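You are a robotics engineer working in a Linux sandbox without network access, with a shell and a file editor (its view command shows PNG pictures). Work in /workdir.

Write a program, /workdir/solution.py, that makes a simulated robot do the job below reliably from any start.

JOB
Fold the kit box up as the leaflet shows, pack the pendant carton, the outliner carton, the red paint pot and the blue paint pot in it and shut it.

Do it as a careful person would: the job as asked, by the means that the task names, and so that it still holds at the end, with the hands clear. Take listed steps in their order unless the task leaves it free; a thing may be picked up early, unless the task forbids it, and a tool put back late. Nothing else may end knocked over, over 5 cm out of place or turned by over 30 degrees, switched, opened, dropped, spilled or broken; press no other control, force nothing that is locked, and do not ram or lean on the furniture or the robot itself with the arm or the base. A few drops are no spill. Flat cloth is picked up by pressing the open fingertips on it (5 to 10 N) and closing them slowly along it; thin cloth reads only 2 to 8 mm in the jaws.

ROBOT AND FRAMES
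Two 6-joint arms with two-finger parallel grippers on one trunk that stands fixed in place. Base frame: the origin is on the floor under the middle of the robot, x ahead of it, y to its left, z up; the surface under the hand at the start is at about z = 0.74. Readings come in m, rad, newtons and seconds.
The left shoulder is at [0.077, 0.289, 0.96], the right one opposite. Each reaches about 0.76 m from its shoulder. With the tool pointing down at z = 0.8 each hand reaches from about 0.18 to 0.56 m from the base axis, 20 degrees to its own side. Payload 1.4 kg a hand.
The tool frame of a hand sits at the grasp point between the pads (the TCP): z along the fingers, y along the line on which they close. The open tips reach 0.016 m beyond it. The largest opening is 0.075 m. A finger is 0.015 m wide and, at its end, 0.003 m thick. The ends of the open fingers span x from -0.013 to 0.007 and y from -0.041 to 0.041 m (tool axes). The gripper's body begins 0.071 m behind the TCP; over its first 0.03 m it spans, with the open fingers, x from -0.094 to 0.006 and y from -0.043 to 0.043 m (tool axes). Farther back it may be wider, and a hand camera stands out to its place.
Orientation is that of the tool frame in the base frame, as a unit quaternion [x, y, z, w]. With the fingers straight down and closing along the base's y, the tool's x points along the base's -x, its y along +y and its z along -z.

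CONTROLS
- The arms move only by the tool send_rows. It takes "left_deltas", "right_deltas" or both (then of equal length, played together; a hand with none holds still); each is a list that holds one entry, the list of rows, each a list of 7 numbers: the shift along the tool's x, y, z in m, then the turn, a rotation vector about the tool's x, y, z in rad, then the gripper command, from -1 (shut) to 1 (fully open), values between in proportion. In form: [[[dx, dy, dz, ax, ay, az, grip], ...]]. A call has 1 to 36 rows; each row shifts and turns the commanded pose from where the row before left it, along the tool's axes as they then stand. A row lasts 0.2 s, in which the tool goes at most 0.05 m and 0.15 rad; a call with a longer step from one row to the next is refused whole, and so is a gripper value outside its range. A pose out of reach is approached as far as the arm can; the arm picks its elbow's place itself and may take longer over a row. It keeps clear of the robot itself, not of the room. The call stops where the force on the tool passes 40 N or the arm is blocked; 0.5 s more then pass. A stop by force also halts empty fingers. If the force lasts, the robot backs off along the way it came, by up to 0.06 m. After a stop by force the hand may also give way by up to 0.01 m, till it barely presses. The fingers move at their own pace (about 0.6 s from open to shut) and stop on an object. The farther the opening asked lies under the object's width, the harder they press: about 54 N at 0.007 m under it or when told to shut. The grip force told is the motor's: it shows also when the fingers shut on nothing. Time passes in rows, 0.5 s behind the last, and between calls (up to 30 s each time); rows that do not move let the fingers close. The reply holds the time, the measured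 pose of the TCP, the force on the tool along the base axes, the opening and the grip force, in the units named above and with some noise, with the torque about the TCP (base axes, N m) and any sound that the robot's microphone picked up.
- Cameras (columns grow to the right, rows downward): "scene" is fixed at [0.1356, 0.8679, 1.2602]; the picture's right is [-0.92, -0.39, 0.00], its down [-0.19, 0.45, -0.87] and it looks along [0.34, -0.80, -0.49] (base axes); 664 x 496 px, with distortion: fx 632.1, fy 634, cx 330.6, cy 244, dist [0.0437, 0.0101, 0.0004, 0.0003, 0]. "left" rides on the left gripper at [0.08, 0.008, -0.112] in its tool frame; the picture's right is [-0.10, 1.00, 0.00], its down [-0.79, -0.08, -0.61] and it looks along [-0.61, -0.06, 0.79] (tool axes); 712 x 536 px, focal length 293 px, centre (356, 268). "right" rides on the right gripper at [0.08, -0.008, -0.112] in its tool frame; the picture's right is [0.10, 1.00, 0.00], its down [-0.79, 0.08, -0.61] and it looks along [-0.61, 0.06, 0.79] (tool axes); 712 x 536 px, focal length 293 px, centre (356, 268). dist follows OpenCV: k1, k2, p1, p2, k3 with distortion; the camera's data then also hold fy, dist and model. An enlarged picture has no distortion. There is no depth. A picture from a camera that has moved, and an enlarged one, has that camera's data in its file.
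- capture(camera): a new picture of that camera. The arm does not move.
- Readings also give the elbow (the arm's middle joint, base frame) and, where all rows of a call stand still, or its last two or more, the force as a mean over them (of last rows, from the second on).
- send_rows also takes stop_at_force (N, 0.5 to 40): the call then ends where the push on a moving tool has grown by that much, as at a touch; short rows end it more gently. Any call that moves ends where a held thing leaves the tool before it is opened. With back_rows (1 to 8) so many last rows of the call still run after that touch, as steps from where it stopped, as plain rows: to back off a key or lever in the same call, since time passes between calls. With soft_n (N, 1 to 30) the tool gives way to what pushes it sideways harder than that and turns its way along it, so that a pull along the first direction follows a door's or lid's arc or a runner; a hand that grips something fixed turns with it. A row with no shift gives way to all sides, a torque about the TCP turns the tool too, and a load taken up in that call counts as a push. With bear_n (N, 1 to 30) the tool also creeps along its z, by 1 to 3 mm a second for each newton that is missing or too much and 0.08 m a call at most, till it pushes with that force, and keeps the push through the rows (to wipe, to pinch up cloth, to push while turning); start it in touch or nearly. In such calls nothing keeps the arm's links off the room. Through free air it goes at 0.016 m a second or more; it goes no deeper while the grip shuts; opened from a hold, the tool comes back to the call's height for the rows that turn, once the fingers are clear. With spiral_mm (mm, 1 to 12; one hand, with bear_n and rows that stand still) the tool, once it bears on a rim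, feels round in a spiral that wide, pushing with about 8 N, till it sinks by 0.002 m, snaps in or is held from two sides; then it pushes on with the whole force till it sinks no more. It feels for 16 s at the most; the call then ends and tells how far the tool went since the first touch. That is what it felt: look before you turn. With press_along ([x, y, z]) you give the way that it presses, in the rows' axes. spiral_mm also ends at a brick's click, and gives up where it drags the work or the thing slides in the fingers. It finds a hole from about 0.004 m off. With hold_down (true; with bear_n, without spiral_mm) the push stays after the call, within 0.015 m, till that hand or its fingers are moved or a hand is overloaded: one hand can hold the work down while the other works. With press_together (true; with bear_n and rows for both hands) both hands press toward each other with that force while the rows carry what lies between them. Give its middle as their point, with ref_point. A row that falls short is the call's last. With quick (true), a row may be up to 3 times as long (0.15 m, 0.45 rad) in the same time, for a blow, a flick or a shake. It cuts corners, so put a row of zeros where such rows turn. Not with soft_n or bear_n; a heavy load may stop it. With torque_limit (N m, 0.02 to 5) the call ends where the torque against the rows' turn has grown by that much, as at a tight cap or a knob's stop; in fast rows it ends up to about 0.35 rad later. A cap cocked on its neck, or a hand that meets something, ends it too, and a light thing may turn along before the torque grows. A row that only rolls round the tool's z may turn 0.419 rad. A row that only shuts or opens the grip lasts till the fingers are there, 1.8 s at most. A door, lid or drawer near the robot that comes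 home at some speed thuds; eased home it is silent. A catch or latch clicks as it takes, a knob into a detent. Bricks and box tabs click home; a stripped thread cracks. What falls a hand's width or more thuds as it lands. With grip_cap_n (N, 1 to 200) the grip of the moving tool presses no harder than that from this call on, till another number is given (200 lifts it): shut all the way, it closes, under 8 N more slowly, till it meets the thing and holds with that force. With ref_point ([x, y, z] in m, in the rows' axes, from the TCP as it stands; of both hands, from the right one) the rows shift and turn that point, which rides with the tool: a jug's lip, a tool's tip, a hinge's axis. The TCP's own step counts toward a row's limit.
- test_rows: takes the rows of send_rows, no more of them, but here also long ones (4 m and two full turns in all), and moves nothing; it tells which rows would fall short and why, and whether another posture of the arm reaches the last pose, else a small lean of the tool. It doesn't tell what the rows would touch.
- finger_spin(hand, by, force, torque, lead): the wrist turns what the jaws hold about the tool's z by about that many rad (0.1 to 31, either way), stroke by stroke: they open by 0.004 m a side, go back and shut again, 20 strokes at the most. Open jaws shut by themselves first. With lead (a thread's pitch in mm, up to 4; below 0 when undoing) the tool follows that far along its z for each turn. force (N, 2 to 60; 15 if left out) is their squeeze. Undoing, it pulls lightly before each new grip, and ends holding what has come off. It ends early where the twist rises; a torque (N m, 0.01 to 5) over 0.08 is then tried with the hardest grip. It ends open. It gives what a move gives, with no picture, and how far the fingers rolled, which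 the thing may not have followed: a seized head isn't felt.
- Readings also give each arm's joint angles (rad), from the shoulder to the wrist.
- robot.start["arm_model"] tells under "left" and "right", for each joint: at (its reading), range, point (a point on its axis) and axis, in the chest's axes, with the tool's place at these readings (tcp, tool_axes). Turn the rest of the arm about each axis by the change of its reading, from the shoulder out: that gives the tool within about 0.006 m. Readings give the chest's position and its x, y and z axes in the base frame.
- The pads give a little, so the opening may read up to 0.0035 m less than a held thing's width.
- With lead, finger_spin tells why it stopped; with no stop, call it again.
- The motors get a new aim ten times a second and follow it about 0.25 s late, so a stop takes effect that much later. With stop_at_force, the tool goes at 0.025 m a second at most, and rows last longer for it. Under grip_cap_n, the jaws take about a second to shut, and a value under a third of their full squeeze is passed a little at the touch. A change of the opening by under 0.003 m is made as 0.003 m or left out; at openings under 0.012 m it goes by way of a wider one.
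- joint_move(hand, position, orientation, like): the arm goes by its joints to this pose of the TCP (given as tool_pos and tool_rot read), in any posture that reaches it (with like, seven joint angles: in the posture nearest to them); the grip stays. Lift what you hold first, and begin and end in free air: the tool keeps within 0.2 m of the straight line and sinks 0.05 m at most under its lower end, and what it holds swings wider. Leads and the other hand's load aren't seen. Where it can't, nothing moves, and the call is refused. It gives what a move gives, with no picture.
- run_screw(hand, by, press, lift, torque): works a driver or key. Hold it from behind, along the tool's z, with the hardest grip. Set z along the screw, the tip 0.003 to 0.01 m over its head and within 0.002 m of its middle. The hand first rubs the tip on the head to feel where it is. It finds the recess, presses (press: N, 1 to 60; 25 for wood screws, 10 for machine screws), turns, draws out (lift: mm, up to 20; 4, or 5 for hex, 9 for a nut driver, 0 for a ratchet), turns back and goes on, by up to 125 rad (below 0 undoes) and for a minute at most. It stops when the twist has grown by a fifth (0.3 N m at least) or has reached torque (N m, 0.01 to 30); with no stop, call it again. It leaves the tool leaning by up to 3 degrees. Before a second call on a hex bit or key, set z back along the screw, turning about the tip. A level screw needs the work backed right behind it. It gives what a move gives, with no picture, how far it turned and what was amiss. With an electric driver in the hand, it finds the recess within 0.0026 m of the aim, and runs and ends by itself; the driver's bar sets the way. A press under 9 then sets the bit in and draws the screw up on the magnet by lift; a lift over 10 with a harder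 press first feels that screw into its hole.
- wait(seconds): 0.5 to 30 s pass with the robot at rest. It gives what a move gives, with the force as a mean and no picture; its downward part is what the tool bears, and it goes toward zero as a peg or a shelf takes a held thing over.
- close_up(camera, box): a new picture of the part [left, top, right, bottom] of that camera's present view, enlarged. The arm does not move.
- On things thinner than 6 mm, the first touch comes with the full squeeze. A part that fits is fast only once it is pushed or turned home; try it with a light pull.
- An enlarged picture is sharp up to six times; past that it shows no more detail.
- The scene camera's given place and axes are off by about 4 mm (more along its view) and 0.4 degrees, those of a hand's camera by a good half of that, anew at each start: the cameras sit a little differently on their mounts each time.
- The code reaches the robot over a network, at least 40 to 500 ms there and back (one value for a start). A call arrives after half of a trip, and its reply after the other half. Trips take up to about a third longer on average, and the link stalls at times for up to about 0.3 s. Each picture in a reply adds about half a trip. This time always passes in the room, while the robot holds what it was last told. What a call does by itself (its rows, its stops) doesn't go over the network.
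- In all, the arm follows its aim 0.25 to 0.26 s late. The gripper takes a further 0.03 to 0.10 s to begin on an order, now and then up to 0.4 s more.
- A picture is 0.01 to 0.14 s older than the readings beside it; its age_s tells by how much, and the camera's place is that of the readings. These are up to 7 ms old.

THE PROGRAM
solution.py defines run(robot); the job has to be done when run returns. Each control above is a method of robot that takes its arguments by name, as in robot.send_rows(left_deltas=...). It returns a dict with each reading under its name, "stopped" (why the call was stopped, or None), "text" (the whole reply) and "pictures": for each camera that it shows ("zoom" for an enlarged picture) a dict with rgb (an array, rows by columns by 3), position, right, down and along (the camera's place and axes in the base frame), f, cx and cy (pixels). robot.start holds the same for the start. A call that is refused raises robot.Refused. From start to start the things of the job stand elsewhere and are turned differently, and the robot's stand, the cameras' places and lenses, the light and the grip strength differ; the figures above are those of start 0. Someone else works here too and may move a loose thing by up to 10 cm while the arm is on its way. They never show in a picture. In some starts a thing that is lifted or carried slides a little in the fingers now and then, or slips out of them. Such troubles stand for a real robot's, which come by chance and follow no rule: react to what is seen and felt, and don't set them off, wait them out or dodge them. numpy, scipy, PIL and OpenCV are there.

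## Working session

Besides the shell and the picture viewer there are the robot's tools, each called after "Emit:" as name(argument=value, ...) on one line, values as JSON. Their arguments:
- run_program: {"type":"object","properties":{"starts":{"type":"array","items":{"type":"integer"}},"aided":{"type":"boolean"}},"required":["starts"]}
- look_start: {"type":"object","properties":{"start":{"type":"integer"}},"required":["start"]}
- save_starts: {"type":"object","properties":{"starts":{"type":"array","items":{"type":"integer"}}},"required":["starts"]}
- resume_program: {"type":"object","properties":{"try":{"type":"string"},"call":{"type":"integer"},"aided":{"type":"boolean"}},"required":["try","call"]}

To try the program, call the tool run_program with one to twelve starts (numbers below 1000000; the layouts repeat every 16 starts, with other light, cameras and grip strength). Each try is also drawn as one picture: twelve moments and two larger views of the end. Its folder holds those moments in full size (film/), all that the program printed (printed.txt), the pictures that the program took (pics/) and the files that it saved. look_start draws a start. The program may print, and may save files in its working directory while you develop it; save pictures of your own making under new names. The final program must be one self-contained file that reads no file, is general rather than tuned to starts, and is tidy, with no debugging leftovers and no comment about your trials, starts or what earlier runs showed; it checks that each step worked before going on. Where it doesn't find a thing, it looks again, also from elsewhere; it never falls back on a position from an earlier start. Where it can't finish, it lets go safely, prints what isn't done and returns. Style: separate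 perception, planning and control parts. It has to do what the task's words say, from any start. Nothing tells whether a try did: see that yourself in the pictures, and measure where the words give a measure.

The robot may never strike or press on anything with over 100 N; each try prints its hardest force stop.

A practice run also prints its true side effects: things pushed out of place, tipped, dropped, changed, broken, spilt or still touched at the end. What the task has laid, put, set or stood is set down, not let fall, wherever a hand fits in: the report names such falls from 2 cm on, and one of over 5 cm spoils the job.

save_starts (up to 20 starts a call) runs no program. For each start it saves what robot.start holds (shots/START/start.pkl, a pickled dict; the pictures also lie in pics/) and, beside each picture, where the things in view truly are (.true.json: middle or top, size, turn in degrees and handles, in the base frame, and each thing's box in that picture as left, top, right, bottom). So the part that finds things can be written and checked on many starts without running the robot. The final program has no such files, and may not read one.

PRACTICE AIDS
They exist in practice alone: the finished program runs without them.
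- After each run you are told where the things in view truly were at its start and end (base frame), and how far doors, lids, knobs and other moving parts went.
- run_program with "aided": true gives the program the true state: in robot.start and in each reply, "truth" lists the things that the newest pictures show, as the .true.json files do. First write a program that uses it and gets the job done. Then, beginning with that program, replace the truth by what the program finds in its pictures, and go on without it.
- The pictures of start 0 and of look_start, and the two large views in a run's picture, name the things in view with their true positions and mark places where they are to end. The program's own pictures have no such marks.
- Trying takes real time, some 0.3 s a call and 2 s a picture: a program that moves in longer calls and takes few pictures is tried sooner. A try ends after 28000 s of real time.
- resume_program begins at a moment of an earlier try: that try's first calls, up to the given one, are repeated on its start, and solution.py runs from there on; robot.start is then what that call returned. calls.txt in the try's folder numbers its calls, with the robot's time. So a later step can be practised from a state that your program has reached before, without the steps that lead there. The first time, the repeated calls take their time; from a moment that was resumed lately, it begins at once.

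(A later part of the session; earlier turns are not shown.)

```bash
cd /workdir; wc -l src/* dev/*; cat mk.sh lg.sh
```

```text
    92 src/a_geometry.py
   352 src/b_models.py
   517 src/c_perception.py
   690 src/d_planning.py
   615 src/e_control.py
   210 src/f_job.py
   129 dev/aid.py
     2 dev/ana.py
    13 dev/e1.py
     8 dev/e10.py
    23 dev/e11.py
    13 dev/e12.py
     6 dev/e13.py
    17 dev/e14.py
    38 dev/e15.py
    38 dev/e16.py
    21 dev/e17.py
    12 dev/e18.py
    20 dev/e19.py
    15 dev/e2.py
    18 dev/e20.py
    55 dev/e21.py
     6 dev/e22.py
    19 dev/e23.py
    16 dev/e24.py
    23 dev/e3.py
    14 dev/e4.py
    20 dev/e5.py
    20 dev/e6.py
    34 dev/e7.py
    14 dev/e8.py
    14 dev/e9.py
    32 dev/kin.py
    82 dev/lib0.py
   150 dev/lib1.py
    93 dev/model.py
    23 dev/x1.py
  3464 total
#!/bin/bash
# mk.sh 'python overrides' [run task] : build a dev solution.py; with run+task, embed that state for resume_program
cd /workdir; cat src/[a-f]_*.py dev/aid.py > solution.py
python3 - "$2" "$3" >> solution.py <<'E'
import sys,pickle,base64,glob
if sys.argv[1]:
    d=glob.glob(f'/workdir/runs/{sys.argv[1]}*')[0];D=pickle.load(open(d+'/data.pkl','rb'));k=[k for k in D['marks'] if sys.argv[2] in k][0];S={**D['marks'][k],'start':D['start']}
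    print("STATE=__import__('pickle').loads(__import__('base64').b64decode(%r))"%base64.b64encode(pickle.dumps(S)))
    print('resume',d.split('/')[-1],k,'call',S['n'],file=sys.stderr)
E
echo "$1" >> solution.py; python3 -c "import ast;ast.parse(open('solution.py').read())"
#!/bin/bash
# lg.sh run [from-pattern] : logs of a run
for d in /workdir/runs/$1*; do echo "### ${d##*/}"; if [ -n "$2" ]; then sed -n "/$2/,\$p" $d/log.txt; else cat $d/log.txt; fi | cut -c1-${W:-190}; done
```

```bash
cd /workdir; cat src/e_control.py
```

```text
# ======================================================================================
# Control
# ======================================================================================

class Link:
    """Calls the robot and keeps its latest readings."""

    def __init__(self, robot):
        self.robot, self.readings, self.clicks = robot, dict(robot.start), 0

    def call(self, control, **arguments):
        try:
            reply = getattr(self.robot, control)(**arguments)
        except self.robot.Refused as refusal:
            raise Trouble(f"the robot refused {control}: {refusal}") from refusal
        self.readings.update(reply)
        self.clicks += reply.get("heard", "").count("click")
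        return reply


class Hand:
    """Moves one arm. The joints are soft, so friction and the wanted force are added to the commands."""

    def __init__(self, link, name):
        self.link, self.name, self.arm = link, name, Arm(name, link.robot.start)
        self.aim = self.command = self.arm.start_joints
        self.heading, self.trim, self.force = np.zeros(6), np.zeros(6), np.zeros(3)
        self.tip, self.grip = TIP, self.opening
        self.sag = vec(0, 0.003, 0.004, 0, 0, 0)  # refined after each swing through free air
        self.adrift = False  # after a stop, the robot's commanded pose is known only roughly

    @property
    def q(self):
        return np.array(self.link.readings[self.name + "_joint angles"])[MOVING_JOINTS]

    @property
    def opening(self):
        return self.link.readings[self.name + "_opening"] * 1e3

    @property
    def squeeze(self):
        return self.link.readings[self.name + "_gripper_force"]

    def where(self, tip=None):
        """Measured place of a point of the tool."""
        q = self.q - GIVE * self.arm.torques(self.q, self.force, self.tip)
        p, R = self.arm.true_pose(q)
        return p + R @ (self.tip if tip is None else tip)

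    def aimed(self):
        p, R = self.arm.true_pose(self.aim)
        return p + R @ self.tip, R

    def lag(self):
        """How far the joints are behind their commands, beyond what friction and weight explain."""
        return self.command - self.q + self.sag - self.arm.dead_band(self.q) * self.heading

    def pushing(self):
        """The force that the tip exerts, from how far the joints lag."""
        torque = STIFFNESS * self.lag()
        levers = np.stack([self.arm.torques(self.q, axis, self.tip) for axis in (X, Y, Z)], 1)
        weight = 1 / (STIFFNESS * DEAD_BAND)
        return np.linalg.lstsq(levers * weight[:, None], torque * weight, rcond=None)[0]

    def correct(self, most):
        """Adds to the next commands what the joints fall short by, up to a pushing force of most."""
        wanted = self.aim + GIVE * self.arm.torques(self.aim, self.force, self.tip)
        self.trim = self.trim + 0.6 * (wanted - self.q)
        self.trim *= most / max(np.linalg.norm(self.pushing()), most)

    def spheres(self):
        return np.column_stack(self.arm.spheres(self.q, self.opening))

    def move(self, *goals, grip_cap=None):
        """Goes straight from goal to goal."""
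        (p, R), tip, grip, force, rows = self.aimed(), self.tip, self.grip, self.force, []
        for goal in goals:
            end_tip = tip if goal.tip is None else goal.tip
            end_R = R if goal.R is None else goal.R
            end_p = p + R @ (end_tip - tip) if goal.p is None else goal.p
            grip = grip if goal.grip is None else goal.grip
            swing = log_rot(R.T @ end_R)
            shift = np.linalg.norm(end_p - end_R @ end_tip - p + R @ tip)
            count = max(shift / goal.speed, np.linalg.norm(swing) / min(0.11, goal.speed / 100),
                        np.linalg.norm(goal.force - force) / 4, 1)
            share = np.linspace(0, 1, int(np.ceil(count - 1e-3)) + 1)[1:, None]
            turns, tips = R @ exp_rot(share * swing), tip + share * (end_tip - tip)
            aims = self.arm.true_joints(p + share * (end_p - p) - apply(turns, tips), turns)
            rows += zip(aims, tips, force + share * (goal.force - force), [grip] * len(aims))
            p, R, tip, force = end_p, end_R, end_tip, goal.force
        self.play(rows, grip_cap)

    def regain(self):
        """Tells the robot its commanded pose outright, as rows only shift it."""
        q = np.clip(self.q, self.arm.limits[0] + 0.03, self.arm.limits[1] - 0.03)
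        p, R = self.arm.pose(q)
        self.link.call("joint_move", hand=self.name, position=(p / 1e3).tolist(),
                       orientation=Rotation.from_matrix(R).as_quat().tolist(), like=np.insert(q, 2, 0).tolist())
        self.aim, self.command, self.heading, self.adrift = q, q, np.zeros(6), False

    def swing(self, route, grip):
        """Goes by the joints through free air."""
        if self.adrift:
            self.regain()
        rows, q, self.trim = [], self.aim, np.zeros(6)
        for end in route:
            for share in np.linspace(0, 1, int(np.abs(end - q).max() / 0.08) + 2)[1:]:
                rows.append((q + share * (end - q), self.tip, np.zeros(3), grip))
            q = end
        self.play(rows)
        self.sag = self.sag - 0.2 * np.clip(self.lag(), -0.015, 0.015)

    def play(self, rows, grip_cap=None):
        """A row holds the joints' aim, the point of the tool that presses, its force, and the opening."""
        states, sources, aim, command, heading = [], [], self.aim, self.command, self.heading
        for number, (next_aim, tip, force, grip) in enumerate(rows + rows[-1:]):
            if self.arm.margin(next_aim) < min(self.arm.margin(self.aim), 0) - 0.06:
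                raise Trouble(f"the {self.name} hand cannot reach where it has to go")
            heading = np.clip(heading + (next_aim - aim) / 0.002, -1, 1)
            torque = self.arm.torques(next_aim, force, tip)
            target = (next_aim + self.trim - self.sag + self.arm.dead_band(next_aim) * heading
                      + torque * (1 / STIFFNESS + GIVE))
            target = np.clip(target, self.arm.limits[0] + 0.01, self.arm.limits[1] - 0.01)
            p, R = self.arm.pose(np.array([command, target]))
            parts = int(max(np.linalg.norm(p[1] - p[0]) / 46, np.linalg.norm(log_rot(R[0].T @ R[1])) / 0.14)) + 1
            states += [(command + (target - command) * (k + 1) / parts, next_aim, heading, tip, force, grip)
                       for k in range(parts)]
            sources += [min(number, len(rows) - 1)] * parts
            aim, command = next_aim, target
        for first in range(0, len(states), 36):
            interrupted = self.send(states[first:first + 36], grip_cap)
            if interrupted is not None:
                return self.play(rows[sources[first + interrupted]:], grip_cap)

    def send(self, states, grip_cap):
        """Gives the row at which the call ended because the jaws lost their load, if it did."""
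        p, R = self.arm.pose(np.array([self.command] + [state[0] for state in states]))
        grips = np.clip([2 * state[-1] / MAX_OPENING - 1 for state in states], -1, 1)
        back = transposed(R[:-1])
        rows = np.column_stack([apply(back, np.diff(p, axis=0)) / 1e3, log_rot(back @ R[1:]), grips])
        options = {} if grip_cap is None else {"grip_cap_n": grip_cap}
        reply = self.link.call("send_rows", **{self.name + "_deltas": [rows.tolist()]}, **options)
        hitch = reply["stopped"] or next((text for key, text in reply.items() if "out of reach" in key), "")
        number = re.search(r"row (\d+)", hitch)
        row = min(int(number[1]), len(states)) - 1 if number else len(states) - 1
        self.command, self.aim, self.heading, self.tip, self.force, self.grip = states[row]
        if reply["stopped"]:
            self.command = self.aim = self.q
            self.heading, self.force = np.zeros(6), np.zeros(3)
        self.adrift = self.adrift or bool(hitch)
        if "left the tool" in hitch:
            return row
        if hitch:
            self.trim = np.zeros(6)
            raise Trouble(f"the {self.name} arm did not get through: {hitch}")

    def wait(self, seconds):
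        self.link.call("wait", seconds=seconds)

    def settle(self, p):
        """Corrects the aim till the tip is over p."""
        for _ in range(3):
            miss = (p - self.where()) * (1, 1, 0)
            if np.linalg.norm(miss) < 1.5:
                break
            self.move(Goal(self.aimed()[0] + 0.8 * miss))

    def lower_to(self, p, above, beyond):
        """Comes down on p from straight above, and aims somewhat beyond it."""
        self.move(Goal(p + above * Z))
        self.settle(p)
        self.move(Goal(vec(*self.aimed()[0][:2], p[2] - beyond), speed=4))

    def touch_down(self, p, force):
        """Sets the tip on the surface at p and presses. Returns where it stands."""
        self.lower_to(p, 9, 6)
        foot = self.where()
        self.move(Goal(foot, force=-force * Z))
        return foot

    def lift_off(self):
        """Stops pressing and draws the hand back along its fingers, tilting them if the arm needs that."""
        foot, R, self.trim = self.where(), self.aimed()[1], np.zeros(6)
        tilts = sorted(block_points(*[(0, -10, 10, -20, 20, -35, 35)] * 2, (0,)), key=np.linalg.norm)
        turns = exp_rot(np.radians(tilts)) @ R
        ends = foot - 85 * turns[..., 2]
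        margins = self.arm.margin(self.arm.true_joints(ends - turns @ self.tip, turns))
        best = np.argmax(np.where(turns[:, 2, 2] < -0.5, np.minimum(margins, 0.05), -9))
        self.move(Goal(foot + 3 * Z), Goal(ends[best], turns[best], speed=15))


class Rig:
    """Both hands, and what they know of the room."""

    PARKING = block_points((250, 290), (330, 280), (930, 1000))
    SURVEY = [(vec(330, 110, 1000), -90, -8, 0), (vec(420, 180, 1050), -10, -25, 0),  # of the left hand
              (vec(370, 310, 1050), 40, -18, -18), (vec(320, 290, 1000), 55, -8, 0)]

    def __init__(self, robot):
        self.link, self.room = Link(robot), Room()
        self.hands = {name: Hand(self.link, name) for name in HANDS}
        self.arms = {name: hand.arm for name, hand in self.hands.items()}
        self.tracker = Tracker(self.arms)

    def other(self, hand):
        return self.hands[HANDS[hand.name == "left"]]

    # --- Moving through free air

    def parking(self, hand):
        """Joint angles at which a hand is out of the way."""
        p = self.PARKING * (1, -hand.arm.mirror[1], 1)
        R = np.array([DOWN] * len(p))
        score = ease(hand.arm, self.room, p, R, TIP, 0, working=False, room_for=25.0)
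        return hand.arm.true_joints(p - R @ TIP, R)[np.argmax(score - 0.02 * np.arange(len(p)))]

    def parked_spheres(self):
        """For each hand, where the other one is when it is parked."""
        return {name: np.column_stack(self.other(hand).arm.spheres(self.parking(self.other(hand)), 0))
                for name, hand in self.hands.items()}

    def swing(self, hand, q, grip, margin=30.0):
        if np.abs(q - hand.aim).max() > 0.03 or grip != hand.grip:
            self.tracker.forget_posture(hand.name)
            hand.swing(plan_route(hand.arm, self.room, hand.aim, q, max(grip, hand.opening), margin,
                                  others=self.other(hand).spheres()), grip)

    def park(self, hand):
        self.swing(hand, self.parking(hand), 0)

    def travel(self, hand, goal, margin=30.0):
        hand.tip = goal.tip
        self.swing(hand, hand.arm.true_joints(goal.p - goal.R @ goal.tip, goal.R), goal.grip, margin)

    def make_way(self, hand, spheres):
        """Parks the other hand unless it is well clear of the spheres that a hand will sweep."""
        other = self.other(hand).spheres()
        if (sphere_distance(other[:, :3], spheres) - other[:, 3]).min() < 60:
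            self.park(self.other(hand))

    def withdraw(self):
        """Both hands let go of whatever they touch."""
        for hand in sorted(self.hands.values(), key=lambda hand: np.linalg.norm(hand.force)):
            if self.room.clearance(*hand.arm.spheres(hand.q, hand.opening), working=False) < 15:
                hand.trim = np.zeros(6)
                hand.move(Goal(hand.where(), grip=min(hand.opening + 12, MAX_OPENING) if hand.opening > 2 else 0), Goal())
                hand.lift_off()

    # --- Looking

    def view(self, hand, obstacles=()):
        picture, other = self.link.call("capture", camera=hand.name)["pictures"][hand.name], self.other(hand)
        return View(hand.arm, hand.opening, picture, [*obstacles, *hulls_of_arm(other.arm, other.q, other.opening)])

    def take_in(self, view, loose=(), radius=24):
        share = self.tracker.see(view, loose, radius)
        self.room.box = self.tracker.box()
        return share

    def expect(self, box, shift, swivel):
        self.tracker.expect(box, shift, swivel)
        self.room.box = self.tracker.box()

    def survey(self):
        """Views that cover the table."""
        views = []
        for hand in self.hands.values():
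            side = -hand.arm.mirror[1]
            self.park(self.other(hand))
            for p, yaw, lean_x, lean_y in self.SURVEY:
                self.travel(hand, Goal(p * (1, side, 1), tool_turn(side * yaw, lean_x, side * lean_y), 0 * X, 0.0))
                views.append(self.view(hand))
        return views

    def best_view(self, target, wanted, earlier=(), hands=HANDS, opening=0.0):
        """A new view of the target that tells about the wanted parts of the tracker's state."""
        name, q = plan_view({name: self.arms[name] for name in hands}, self.room, self.tracker, target, wanted, opening,
                            self.parked_spheres(), [view.camera().eye for view in earlier])
        hand = self.hands[name]
        self.make_way(hand, np.vstack([np.column_stack(hand.arm.spheres(each, opening)) for each in np.linspace(hand.aim, q, 4)]))
        self.swing(hand, q, opening)
        return self.view(hand)

    def find_box(self, views):
        box = locate_box(views, self.tracker.box())
        if box is not None:
            self.expect(box, 15, 4)
        return box is not None and sum((self.take_in(view, radius=45) or 0) >= Tracker.ENOUGH for view in views) >= 2

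    def find_item(self, views, name):
        room = self.room
        item = find_item(views, next(item for item in ITEMS if item.name == name),
                         lambda points: (room.table.support(points) > -12) & (room.leaflet.distance(points) > 10))
        if item is not None:
            room.items[name] = item
        return item is not None

    def calibrate(self, hand):
        """Measures an arm's errors against the flat blank."""
        views = []
        for y in (0, 120, -40):
            views.append(self.best_view(self.room.box.at(0, y, 0), Tracker.ERRORS[hand.name][Arm.LASTING], views, [hand.name], MAX_OPENING))
            self.take_in(views[-1], radius=45)
        self.tracker.see_fingertips(views)

    def sight(self, hand, was, point, obstacles=()):
        """Looks at the box from where a hand is about to touch it. Gives how far a point of it has moved."""
        self.expect(self.room.box, 2.0, 0.7)
        share = self.take_in(self.view(hand, obstacles))
        shift = self.room.box.at(*was.local(point)) - point
        if share is not None and share < 0.4 or np.linalg.norm(shift) > 15:
            raise Trouble("the box is not where it was")
        return shift

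    def inspect(self, box, creases=()):
        """Measures the box after it was handled: it should be like this one, but the creases may have any angle."""
        self.expect(box, 10, 4)
        frames, wanted = box.frames(), np.r_[Tracker.PLACE, self.tracker.angles(creases)]
        target = np.mean([frames[name][0] @ FACES[name].mean(0) + frames[name][1] for name in ("base", *creases, *creases)], 0)
        views, confirmed = [], 0
        while confirmed < 2:
            if len(views) == 5:
                raise Trouble("the box does not look as it should")
            if len(views) == 2 and not confirmed and not self.find_box(self.survey()):
                raise Trouble("the box is nowhere to be seen")
            views.append(self.best_view(target, wanted, views))
            share = self.take_in(views[-1], () if confirmed else creases, 16 if confirmed else 45)
            confirmed += (share or 0) >= Tracker.ENOUGH


class Levering:
    """Folds a panel with one hand that is anchored on the parent panel. In each pass the jaws bite
    the panel's edge and the hand rolls; the crease keeps a part of that, and the next bite is deeper."""

    LEVEL = -4.5  # roll at which one finger stands on the card and the other bears on the table
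    FIRST_ROLL = 30.0  # the first bite is too shallow for more
    BITE, SQUEEZE, INWARD = 14.0, 8.5, 0.08
    DWELL, LONG_DWELL = 7.0, 18.0

    def __init__(self, rig, lever):
        self.rig, self.lever, self.hand = rig, lever, rig.hands[lever.hand]
        self.foot = None

    @property
    def angle(self):
        return self.rig.room.box.angles[self.lever.fold.name]

    def goal(self, roll, opening, grip=None, pressing=1.0):
        return Goal(self.foot, self.lever.turn(roll), self.lever.tip(opening), opening if grip is None else grip,
                    -pressing * self.lever.press * (Z + self.INWARD * self.lever.out), speed=8)

    def arrive(self):
        rig, lever = self.rig, self.lever
        rig.park(rig.other(self.hand))
        rig.travel(self.hand, Goal(lever.foot + STANDOFF * Z, lever.turn(0), lever.tip(MAX_OPENING), MAX_OPENING))
        rig.sight(self.hand, rig.room.box, lever.foot)

    def land(self, roll, inset):
        lever = self.lever
        foot = lever.fold.foot(self.rig.room.box, lever.place, inset)
        opening = min(lever.fold.span(self.angle, inset) + Fold.SLACK + 2, MAX_OPENING)
        self.hand.move(Goal(foot + STANDOFF * Z, lever.turn(0), lever.tip(opening), opening))
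        self.foot = self.hand.touch_down(foot, lever.press)
        self.press(roll, opening)

    def press(self, roll, opening, grip=None, cap=None):
        self.foot = vec(*self.foot[:2], self.hand.where(self.lever.tip(self.hand.opening))[2])
        self.hand.move(self.goal(roll, opening, grip), grip_cap=cap)

    def leave(self, opening):
        self.hand.move(self.goal(0, opening, pressing=0), Goal(self.foot + (STANDOFF + 25) * Z, speed=12))

    def skim(self, opening):
        """With both fingers down, rolls till the free one just clears the table. Gives that roll."""
        def height():
            anchor = self.lever.tip(opening)
            return self.hand.where(anchor * (1, -1, 1))[2] - self.hand.where(anchor)[2]

        down = height()
        for roll in np.arange(self.LEVEL + 0.5, 1, 0.6):
            self.press(roll, opening)
            if height() > down + 0.35:
                break
        return roll - np.degrees((height() - down - 0.2) / opening)

    def bite(self, roll, span, cap):
        """Closes the jaws slowly. True if they have met the edge."""
        steps = np.arange(self.hand.opening - 3.2, span - 12, -3.2)
        self.hand.move(*(self.goal(roll, max(grip, span), grip) for grip in steps), grip_cap=cap)
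        return self.hand.squeeze > 2 and self.hand.opening > steps[-1] + 1

    def one_pass(self):
        hand, fold, angle = self.hand, self.lever.fold, self.angle
        inset, flat = fold.inset(angle), angle < 8
        rolls = (7, min(self.FIRST_ROLL, self.lever.most)) if flat else np.linspace(0, self.lever.most, 4)[1:]
        self.land(self.LEVEL if flat else 0.0, inset)
        wide, cap = hand.opening, self.BITE if flat else self.SQUEEZE
        if self.bite(self.skim(wide) if flat else 0.0, fold.span(angle, inset) - 2, cap):
            for roll in rolls:
                self.press(roll, hand.opening - 3, max(hand.opening - (17 if flat else 13), 6), cap)
            hand.wait(self.DWELL)
            hand.move(self.goal(roll, hand.opening + 6), self.goal(roll * 0.6, wide), self.goal(0, wide))
            angle = max(angle, rest_angle(angle + roll))
        self.leave(wide)
        return angle

    def lift(self, wanted):
        """Passes till the panel rests at the wanted angle. Gives the angle."""
        rig, name = self.rig, self.lever.fold.name
        self.arrive()
        for _ in range(5):
            before = self.angle
            rig.expect(rig.room.box.folded({name: self.one_pass()}), 4, 1.5)
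            share = rig.take_in(rig.view(self.hand), [name])
            if (share or 0) < Tracker.ENOUGH or not before + 3 < self.angle < wanted:
                break
        return self.angle

    def push_over(self):
        """Closes the jaws on a panel that is half up, till the free fingertip has pushed it far past square."""
        fold, most = self.lever.fold, self.lever.most
        inset, last = fold.far_inset, fold.last
        narrow = (CARD / 2 * (1 + cosd(last)) + inset * sind(last)) / sind(last - most) - fold.spare
        self.arrive()
        span = fold.span(self.angle, inset)
        self.land(2, inset)
        for share in np.linspace(0, 1, 6):
            self.press(2 + share * (most - 2), span - 3 + share * (narrow - span + 3), cap=self.SQUEEZE)
        self.hand.wait(self.LONG_DWELL)
        self.hand.move(self.goal(most * 0.7, narrow + 14), self.goal(most * 0.3, inset + 16), self.goal(2, inset + 28))
        self.leave(inset + 28)
        return rest_angle(last)


class Pushing:
    """One hand follows a path against the card's spring while the other keeps the blank in place."""

    MOST = 11.0

    def __init__(self, rig, plan):
        self.rig, self.plan, self.box = rig, plan, rig.room.box
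        self.hand = rig.hands[plan.hand]
        self.holder = rig.other(self.hand)
        self.foot, self.shift = None, np.zeros(3)

    def hold_down(self):
        rig, hold = self.rig, replace(self.plan.holder, grip=0.0)
        over = replace(hold, p=hold.p + STANDOFF * Z)
        rig.make_way(self.holder, swept_spheres(self.holder.arm, [over, hold]))
        rig.travel(self.holder, over)
        self.shift = rig.sight(self.holder, self.box, hold.p)
        self.holder.touch_down(hold.p + self.shift, HOLD)
        self.foot = self.holder.where() - self.shift

    def stop_with(self, path):
        """Sets the other hand's fingertips beside a wall, so that the box cannot slide that way."""
        self.rig.travel(self.holder, path[0])
        self.shift = self.rig.sight(self.holder, self.box, path[-1].p)
        self.holder.move(*(replace(goal, p=goal.p + self.shift, speed=8) for goal in path[1:]))
        self.holder.settle(path[-1].p + self.shift)
        self.foot = self.holder.where() - self.shift

    def approach(self):
        first, second = self.plan.path[:2]
        self.rig.travel(self.hand, replace(first, p=first.p + self.shift))
        self.shift = self.rig.sight(self.hand, self.box, second.p)
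        self.foot = self.holder.where() - self.shift

    def slid(self):
        """How far the blank has moved, taking the other hand along."""
        if self.foot is not None:
            self.shift = (self.holder.where() - self.foot) * (1, 1, 0)
        return self.shift

    def step(self, goal):
        pressing = goal.force.any()
        if pressing:
            self.hand.correct(self.MOST)
        else:
            self.hand.trim = self.hand.trim * 0.3
        self.hand.move(replace(goal, p=goal.p + self.slid(), speed=8 if pressing else 15))
        if goal.dwell:
            self.hand.wait(goal.dwell)

    def follow(self, goals):
        for goal in goals:
            self.step(goal)

    def let_go(self):
        self.foot = None
        self.holder.lift_off()

    def run(self):
        self.hold_down()
        self.approach()
        self.follow(self.plan.path[1:])
        self.let_go()


def latch_front(rig, plan):
    """True if the tabs clicked."""
    rolling, clicks = Pushing(rig, plan.roll), rig.link.clicks
    pincher, presser = rolling.hand, rolling.holder
    rolling.hold_down()
    rolling.approach()
    rolling.follow(plan.roll.path[1:-1])
    for cap in (25, 8):  # a light pinch lets the inner wall slide down into its slots
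        pincher.move(Goal(grip=0), Goal(), Goal(), Goal(), grip_cap=cap)
    rolled = rolling.box.folded(ROLLED).moved(*(rolling.box.origin + rolling.slid())[:2], rolling.box.yaw)
    rolling.let_go()
    if rig.link.clicks < clicks + 2:
        rig.expect(rolled, 4, 2)
        rig.travel(presser, replace(plan.press, p=plan.press.p + rolling.shift + STANDOFF * Z, grip=0.0))
        rig.take_in(rig.view(presser))
        presser.touch_down(rig.room.box.at(*rolling.box.local(plan.press.p)), 6)
        for force in (20, 27, 32, 36):
            if rig.link.clicks < clicks + 2:
                presser.move(Goal(presser.where(), force=-force * Z))
        presser.lift_off()
    pincher.move(Goal(grip=36), Goal(), grip_cap=20)
    pincher.lift_off()
    return rig.link.clicks > clicks


def shut_lid(rig, plan):
    rear, fore = Pushing(rig, plan.over), Pushing(rig, plan.tuck)
    rig.park(rear.hand)
    rear.stop_with(plan.stop.path)
    rear.approach()
    rear.follow(plan.over.path[1:])
    fore.shift, rear.foot = rear.shift, None
    *folding, away = plan.tuck.path
    steps = len(plan.lower.path) - 1
    fore.follow(folding[:-steps])
    for lower, tuck in zip(plan.lower.path, folding[-steps:]):
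        rear.step(lower)
        fore.shift = (rear.hand.where() - lower.p) * (1, 1, 0)
        fore.step(tuck)
    rear.step(plan.lower.path[-1])
    fore.follow([away] + plan.press.path)
    fore.let_go()


def slide_box(rig, plan):
    """Takes the blank by a raised side and slides it to another place."""
    hand, path = rig.hands[plan.hand], plan.path
    rig.park(rig.other(hand))
    rig.travel(hand, path[0])
    shift = rig.sight(hand, rig.room.box, path[1].p)
    hand.move(*(replace(goal, p=goal.p + shift) for goal in path[1:4]), grip_cap=20)
    hand.move(*path[4:-2])
    hand.move(Goal(hand.where()), Goal(grip=path[-1].grip))
    hand.move(Goal(hand.where() + path[-1].p - path[-2].p))


class Carrying:
    """Takes an item and sets it down elsewhere."""

    SQUEEZE = 14.0

    def __init__(self, rig, plan):
        self.rig, self.plan, self.hand = rig, plan, rig.hands[plan.hand]
        self.above = HOVER + 25 * (plan.target.origin[2] > TABLE or plan.item.origin[2] > TABLE)

    def check_hold(self):
        if abs(self.hand.opening - self.plan.width) > 7:
            raise Trouble(f"the {self.plan.item.name} is not in the jaws")

    def look(self, item):
        measured = measure_item(self.rig.view(self.hand), item)
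        if measured is None:
            raise Trouble(f"the {item.name} is not where it should be")
        self.rig.room.items[item.name] = measured
        return measured

    def take(self):
        rig, plan, hand = self.rig, self.plan, self.hand
        rig.park(rig.other(hand))
        rig.travel(hand, plan.goal(plan.item, self.above, 16))
        item = self.look(plan.item)
        hand.move(plan.goal(item, 35))
        hand.lower_to(plan.goal(item).p, 25, 0)
        hand.move(Goal(grip=0), *[Goal()] * 4, grip_cap=self.SQUEEZE)
        self.check_hold()
        del rig.room.items[item.name]
        hand.move(plan.goal(item, self.above))
        self.check_hold()

    def bring(self):
        """Gives the place and turn that the tool needs for the item to stand on the target."""
        rig, plan, hand, target = self.rig, self.plan, self.hand, self.plan.target
        rig.travel(hand, replace(plan.goal(target, self.above), grip=0.0), 45.0)
        self.check_hold()
        held = replace(target, origin=hand.where() - plan.height * Z)
        if target.origin[2] > TABLE:
            target = replace(target, origin=target.origin + rig.sight(hand, rig.room.box, target.origin, [held.corners()]))
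            held = replace(held, origin=hand.where() - plan.height * Z)
        seen = measure_item(rig.view(hand), held) or held
        return target, plan.goal(replace(target, origin=target.origin + held.origin - seen.origin, yaw=2 * target.yaw - seen.yaw))

    def set_down(self, target, goal):
        hand = self.hand
        hand.move(replace(goal, p=goal.p + self.above * Z))
        hand.settle(goal.p)
        hand.lower_to(goal.p, 30, 5)
        self.check_hold()
        hand.move(Goal(grip=self.plan.width + 8), Goal(), Goal())
        hand.move(Goal(hand.aimed()[0] + (self.above + 5) * Z, speed=10))
        self.look(target)

    def run(self):
        self.take()
        self.set_down(*self.bring())
```

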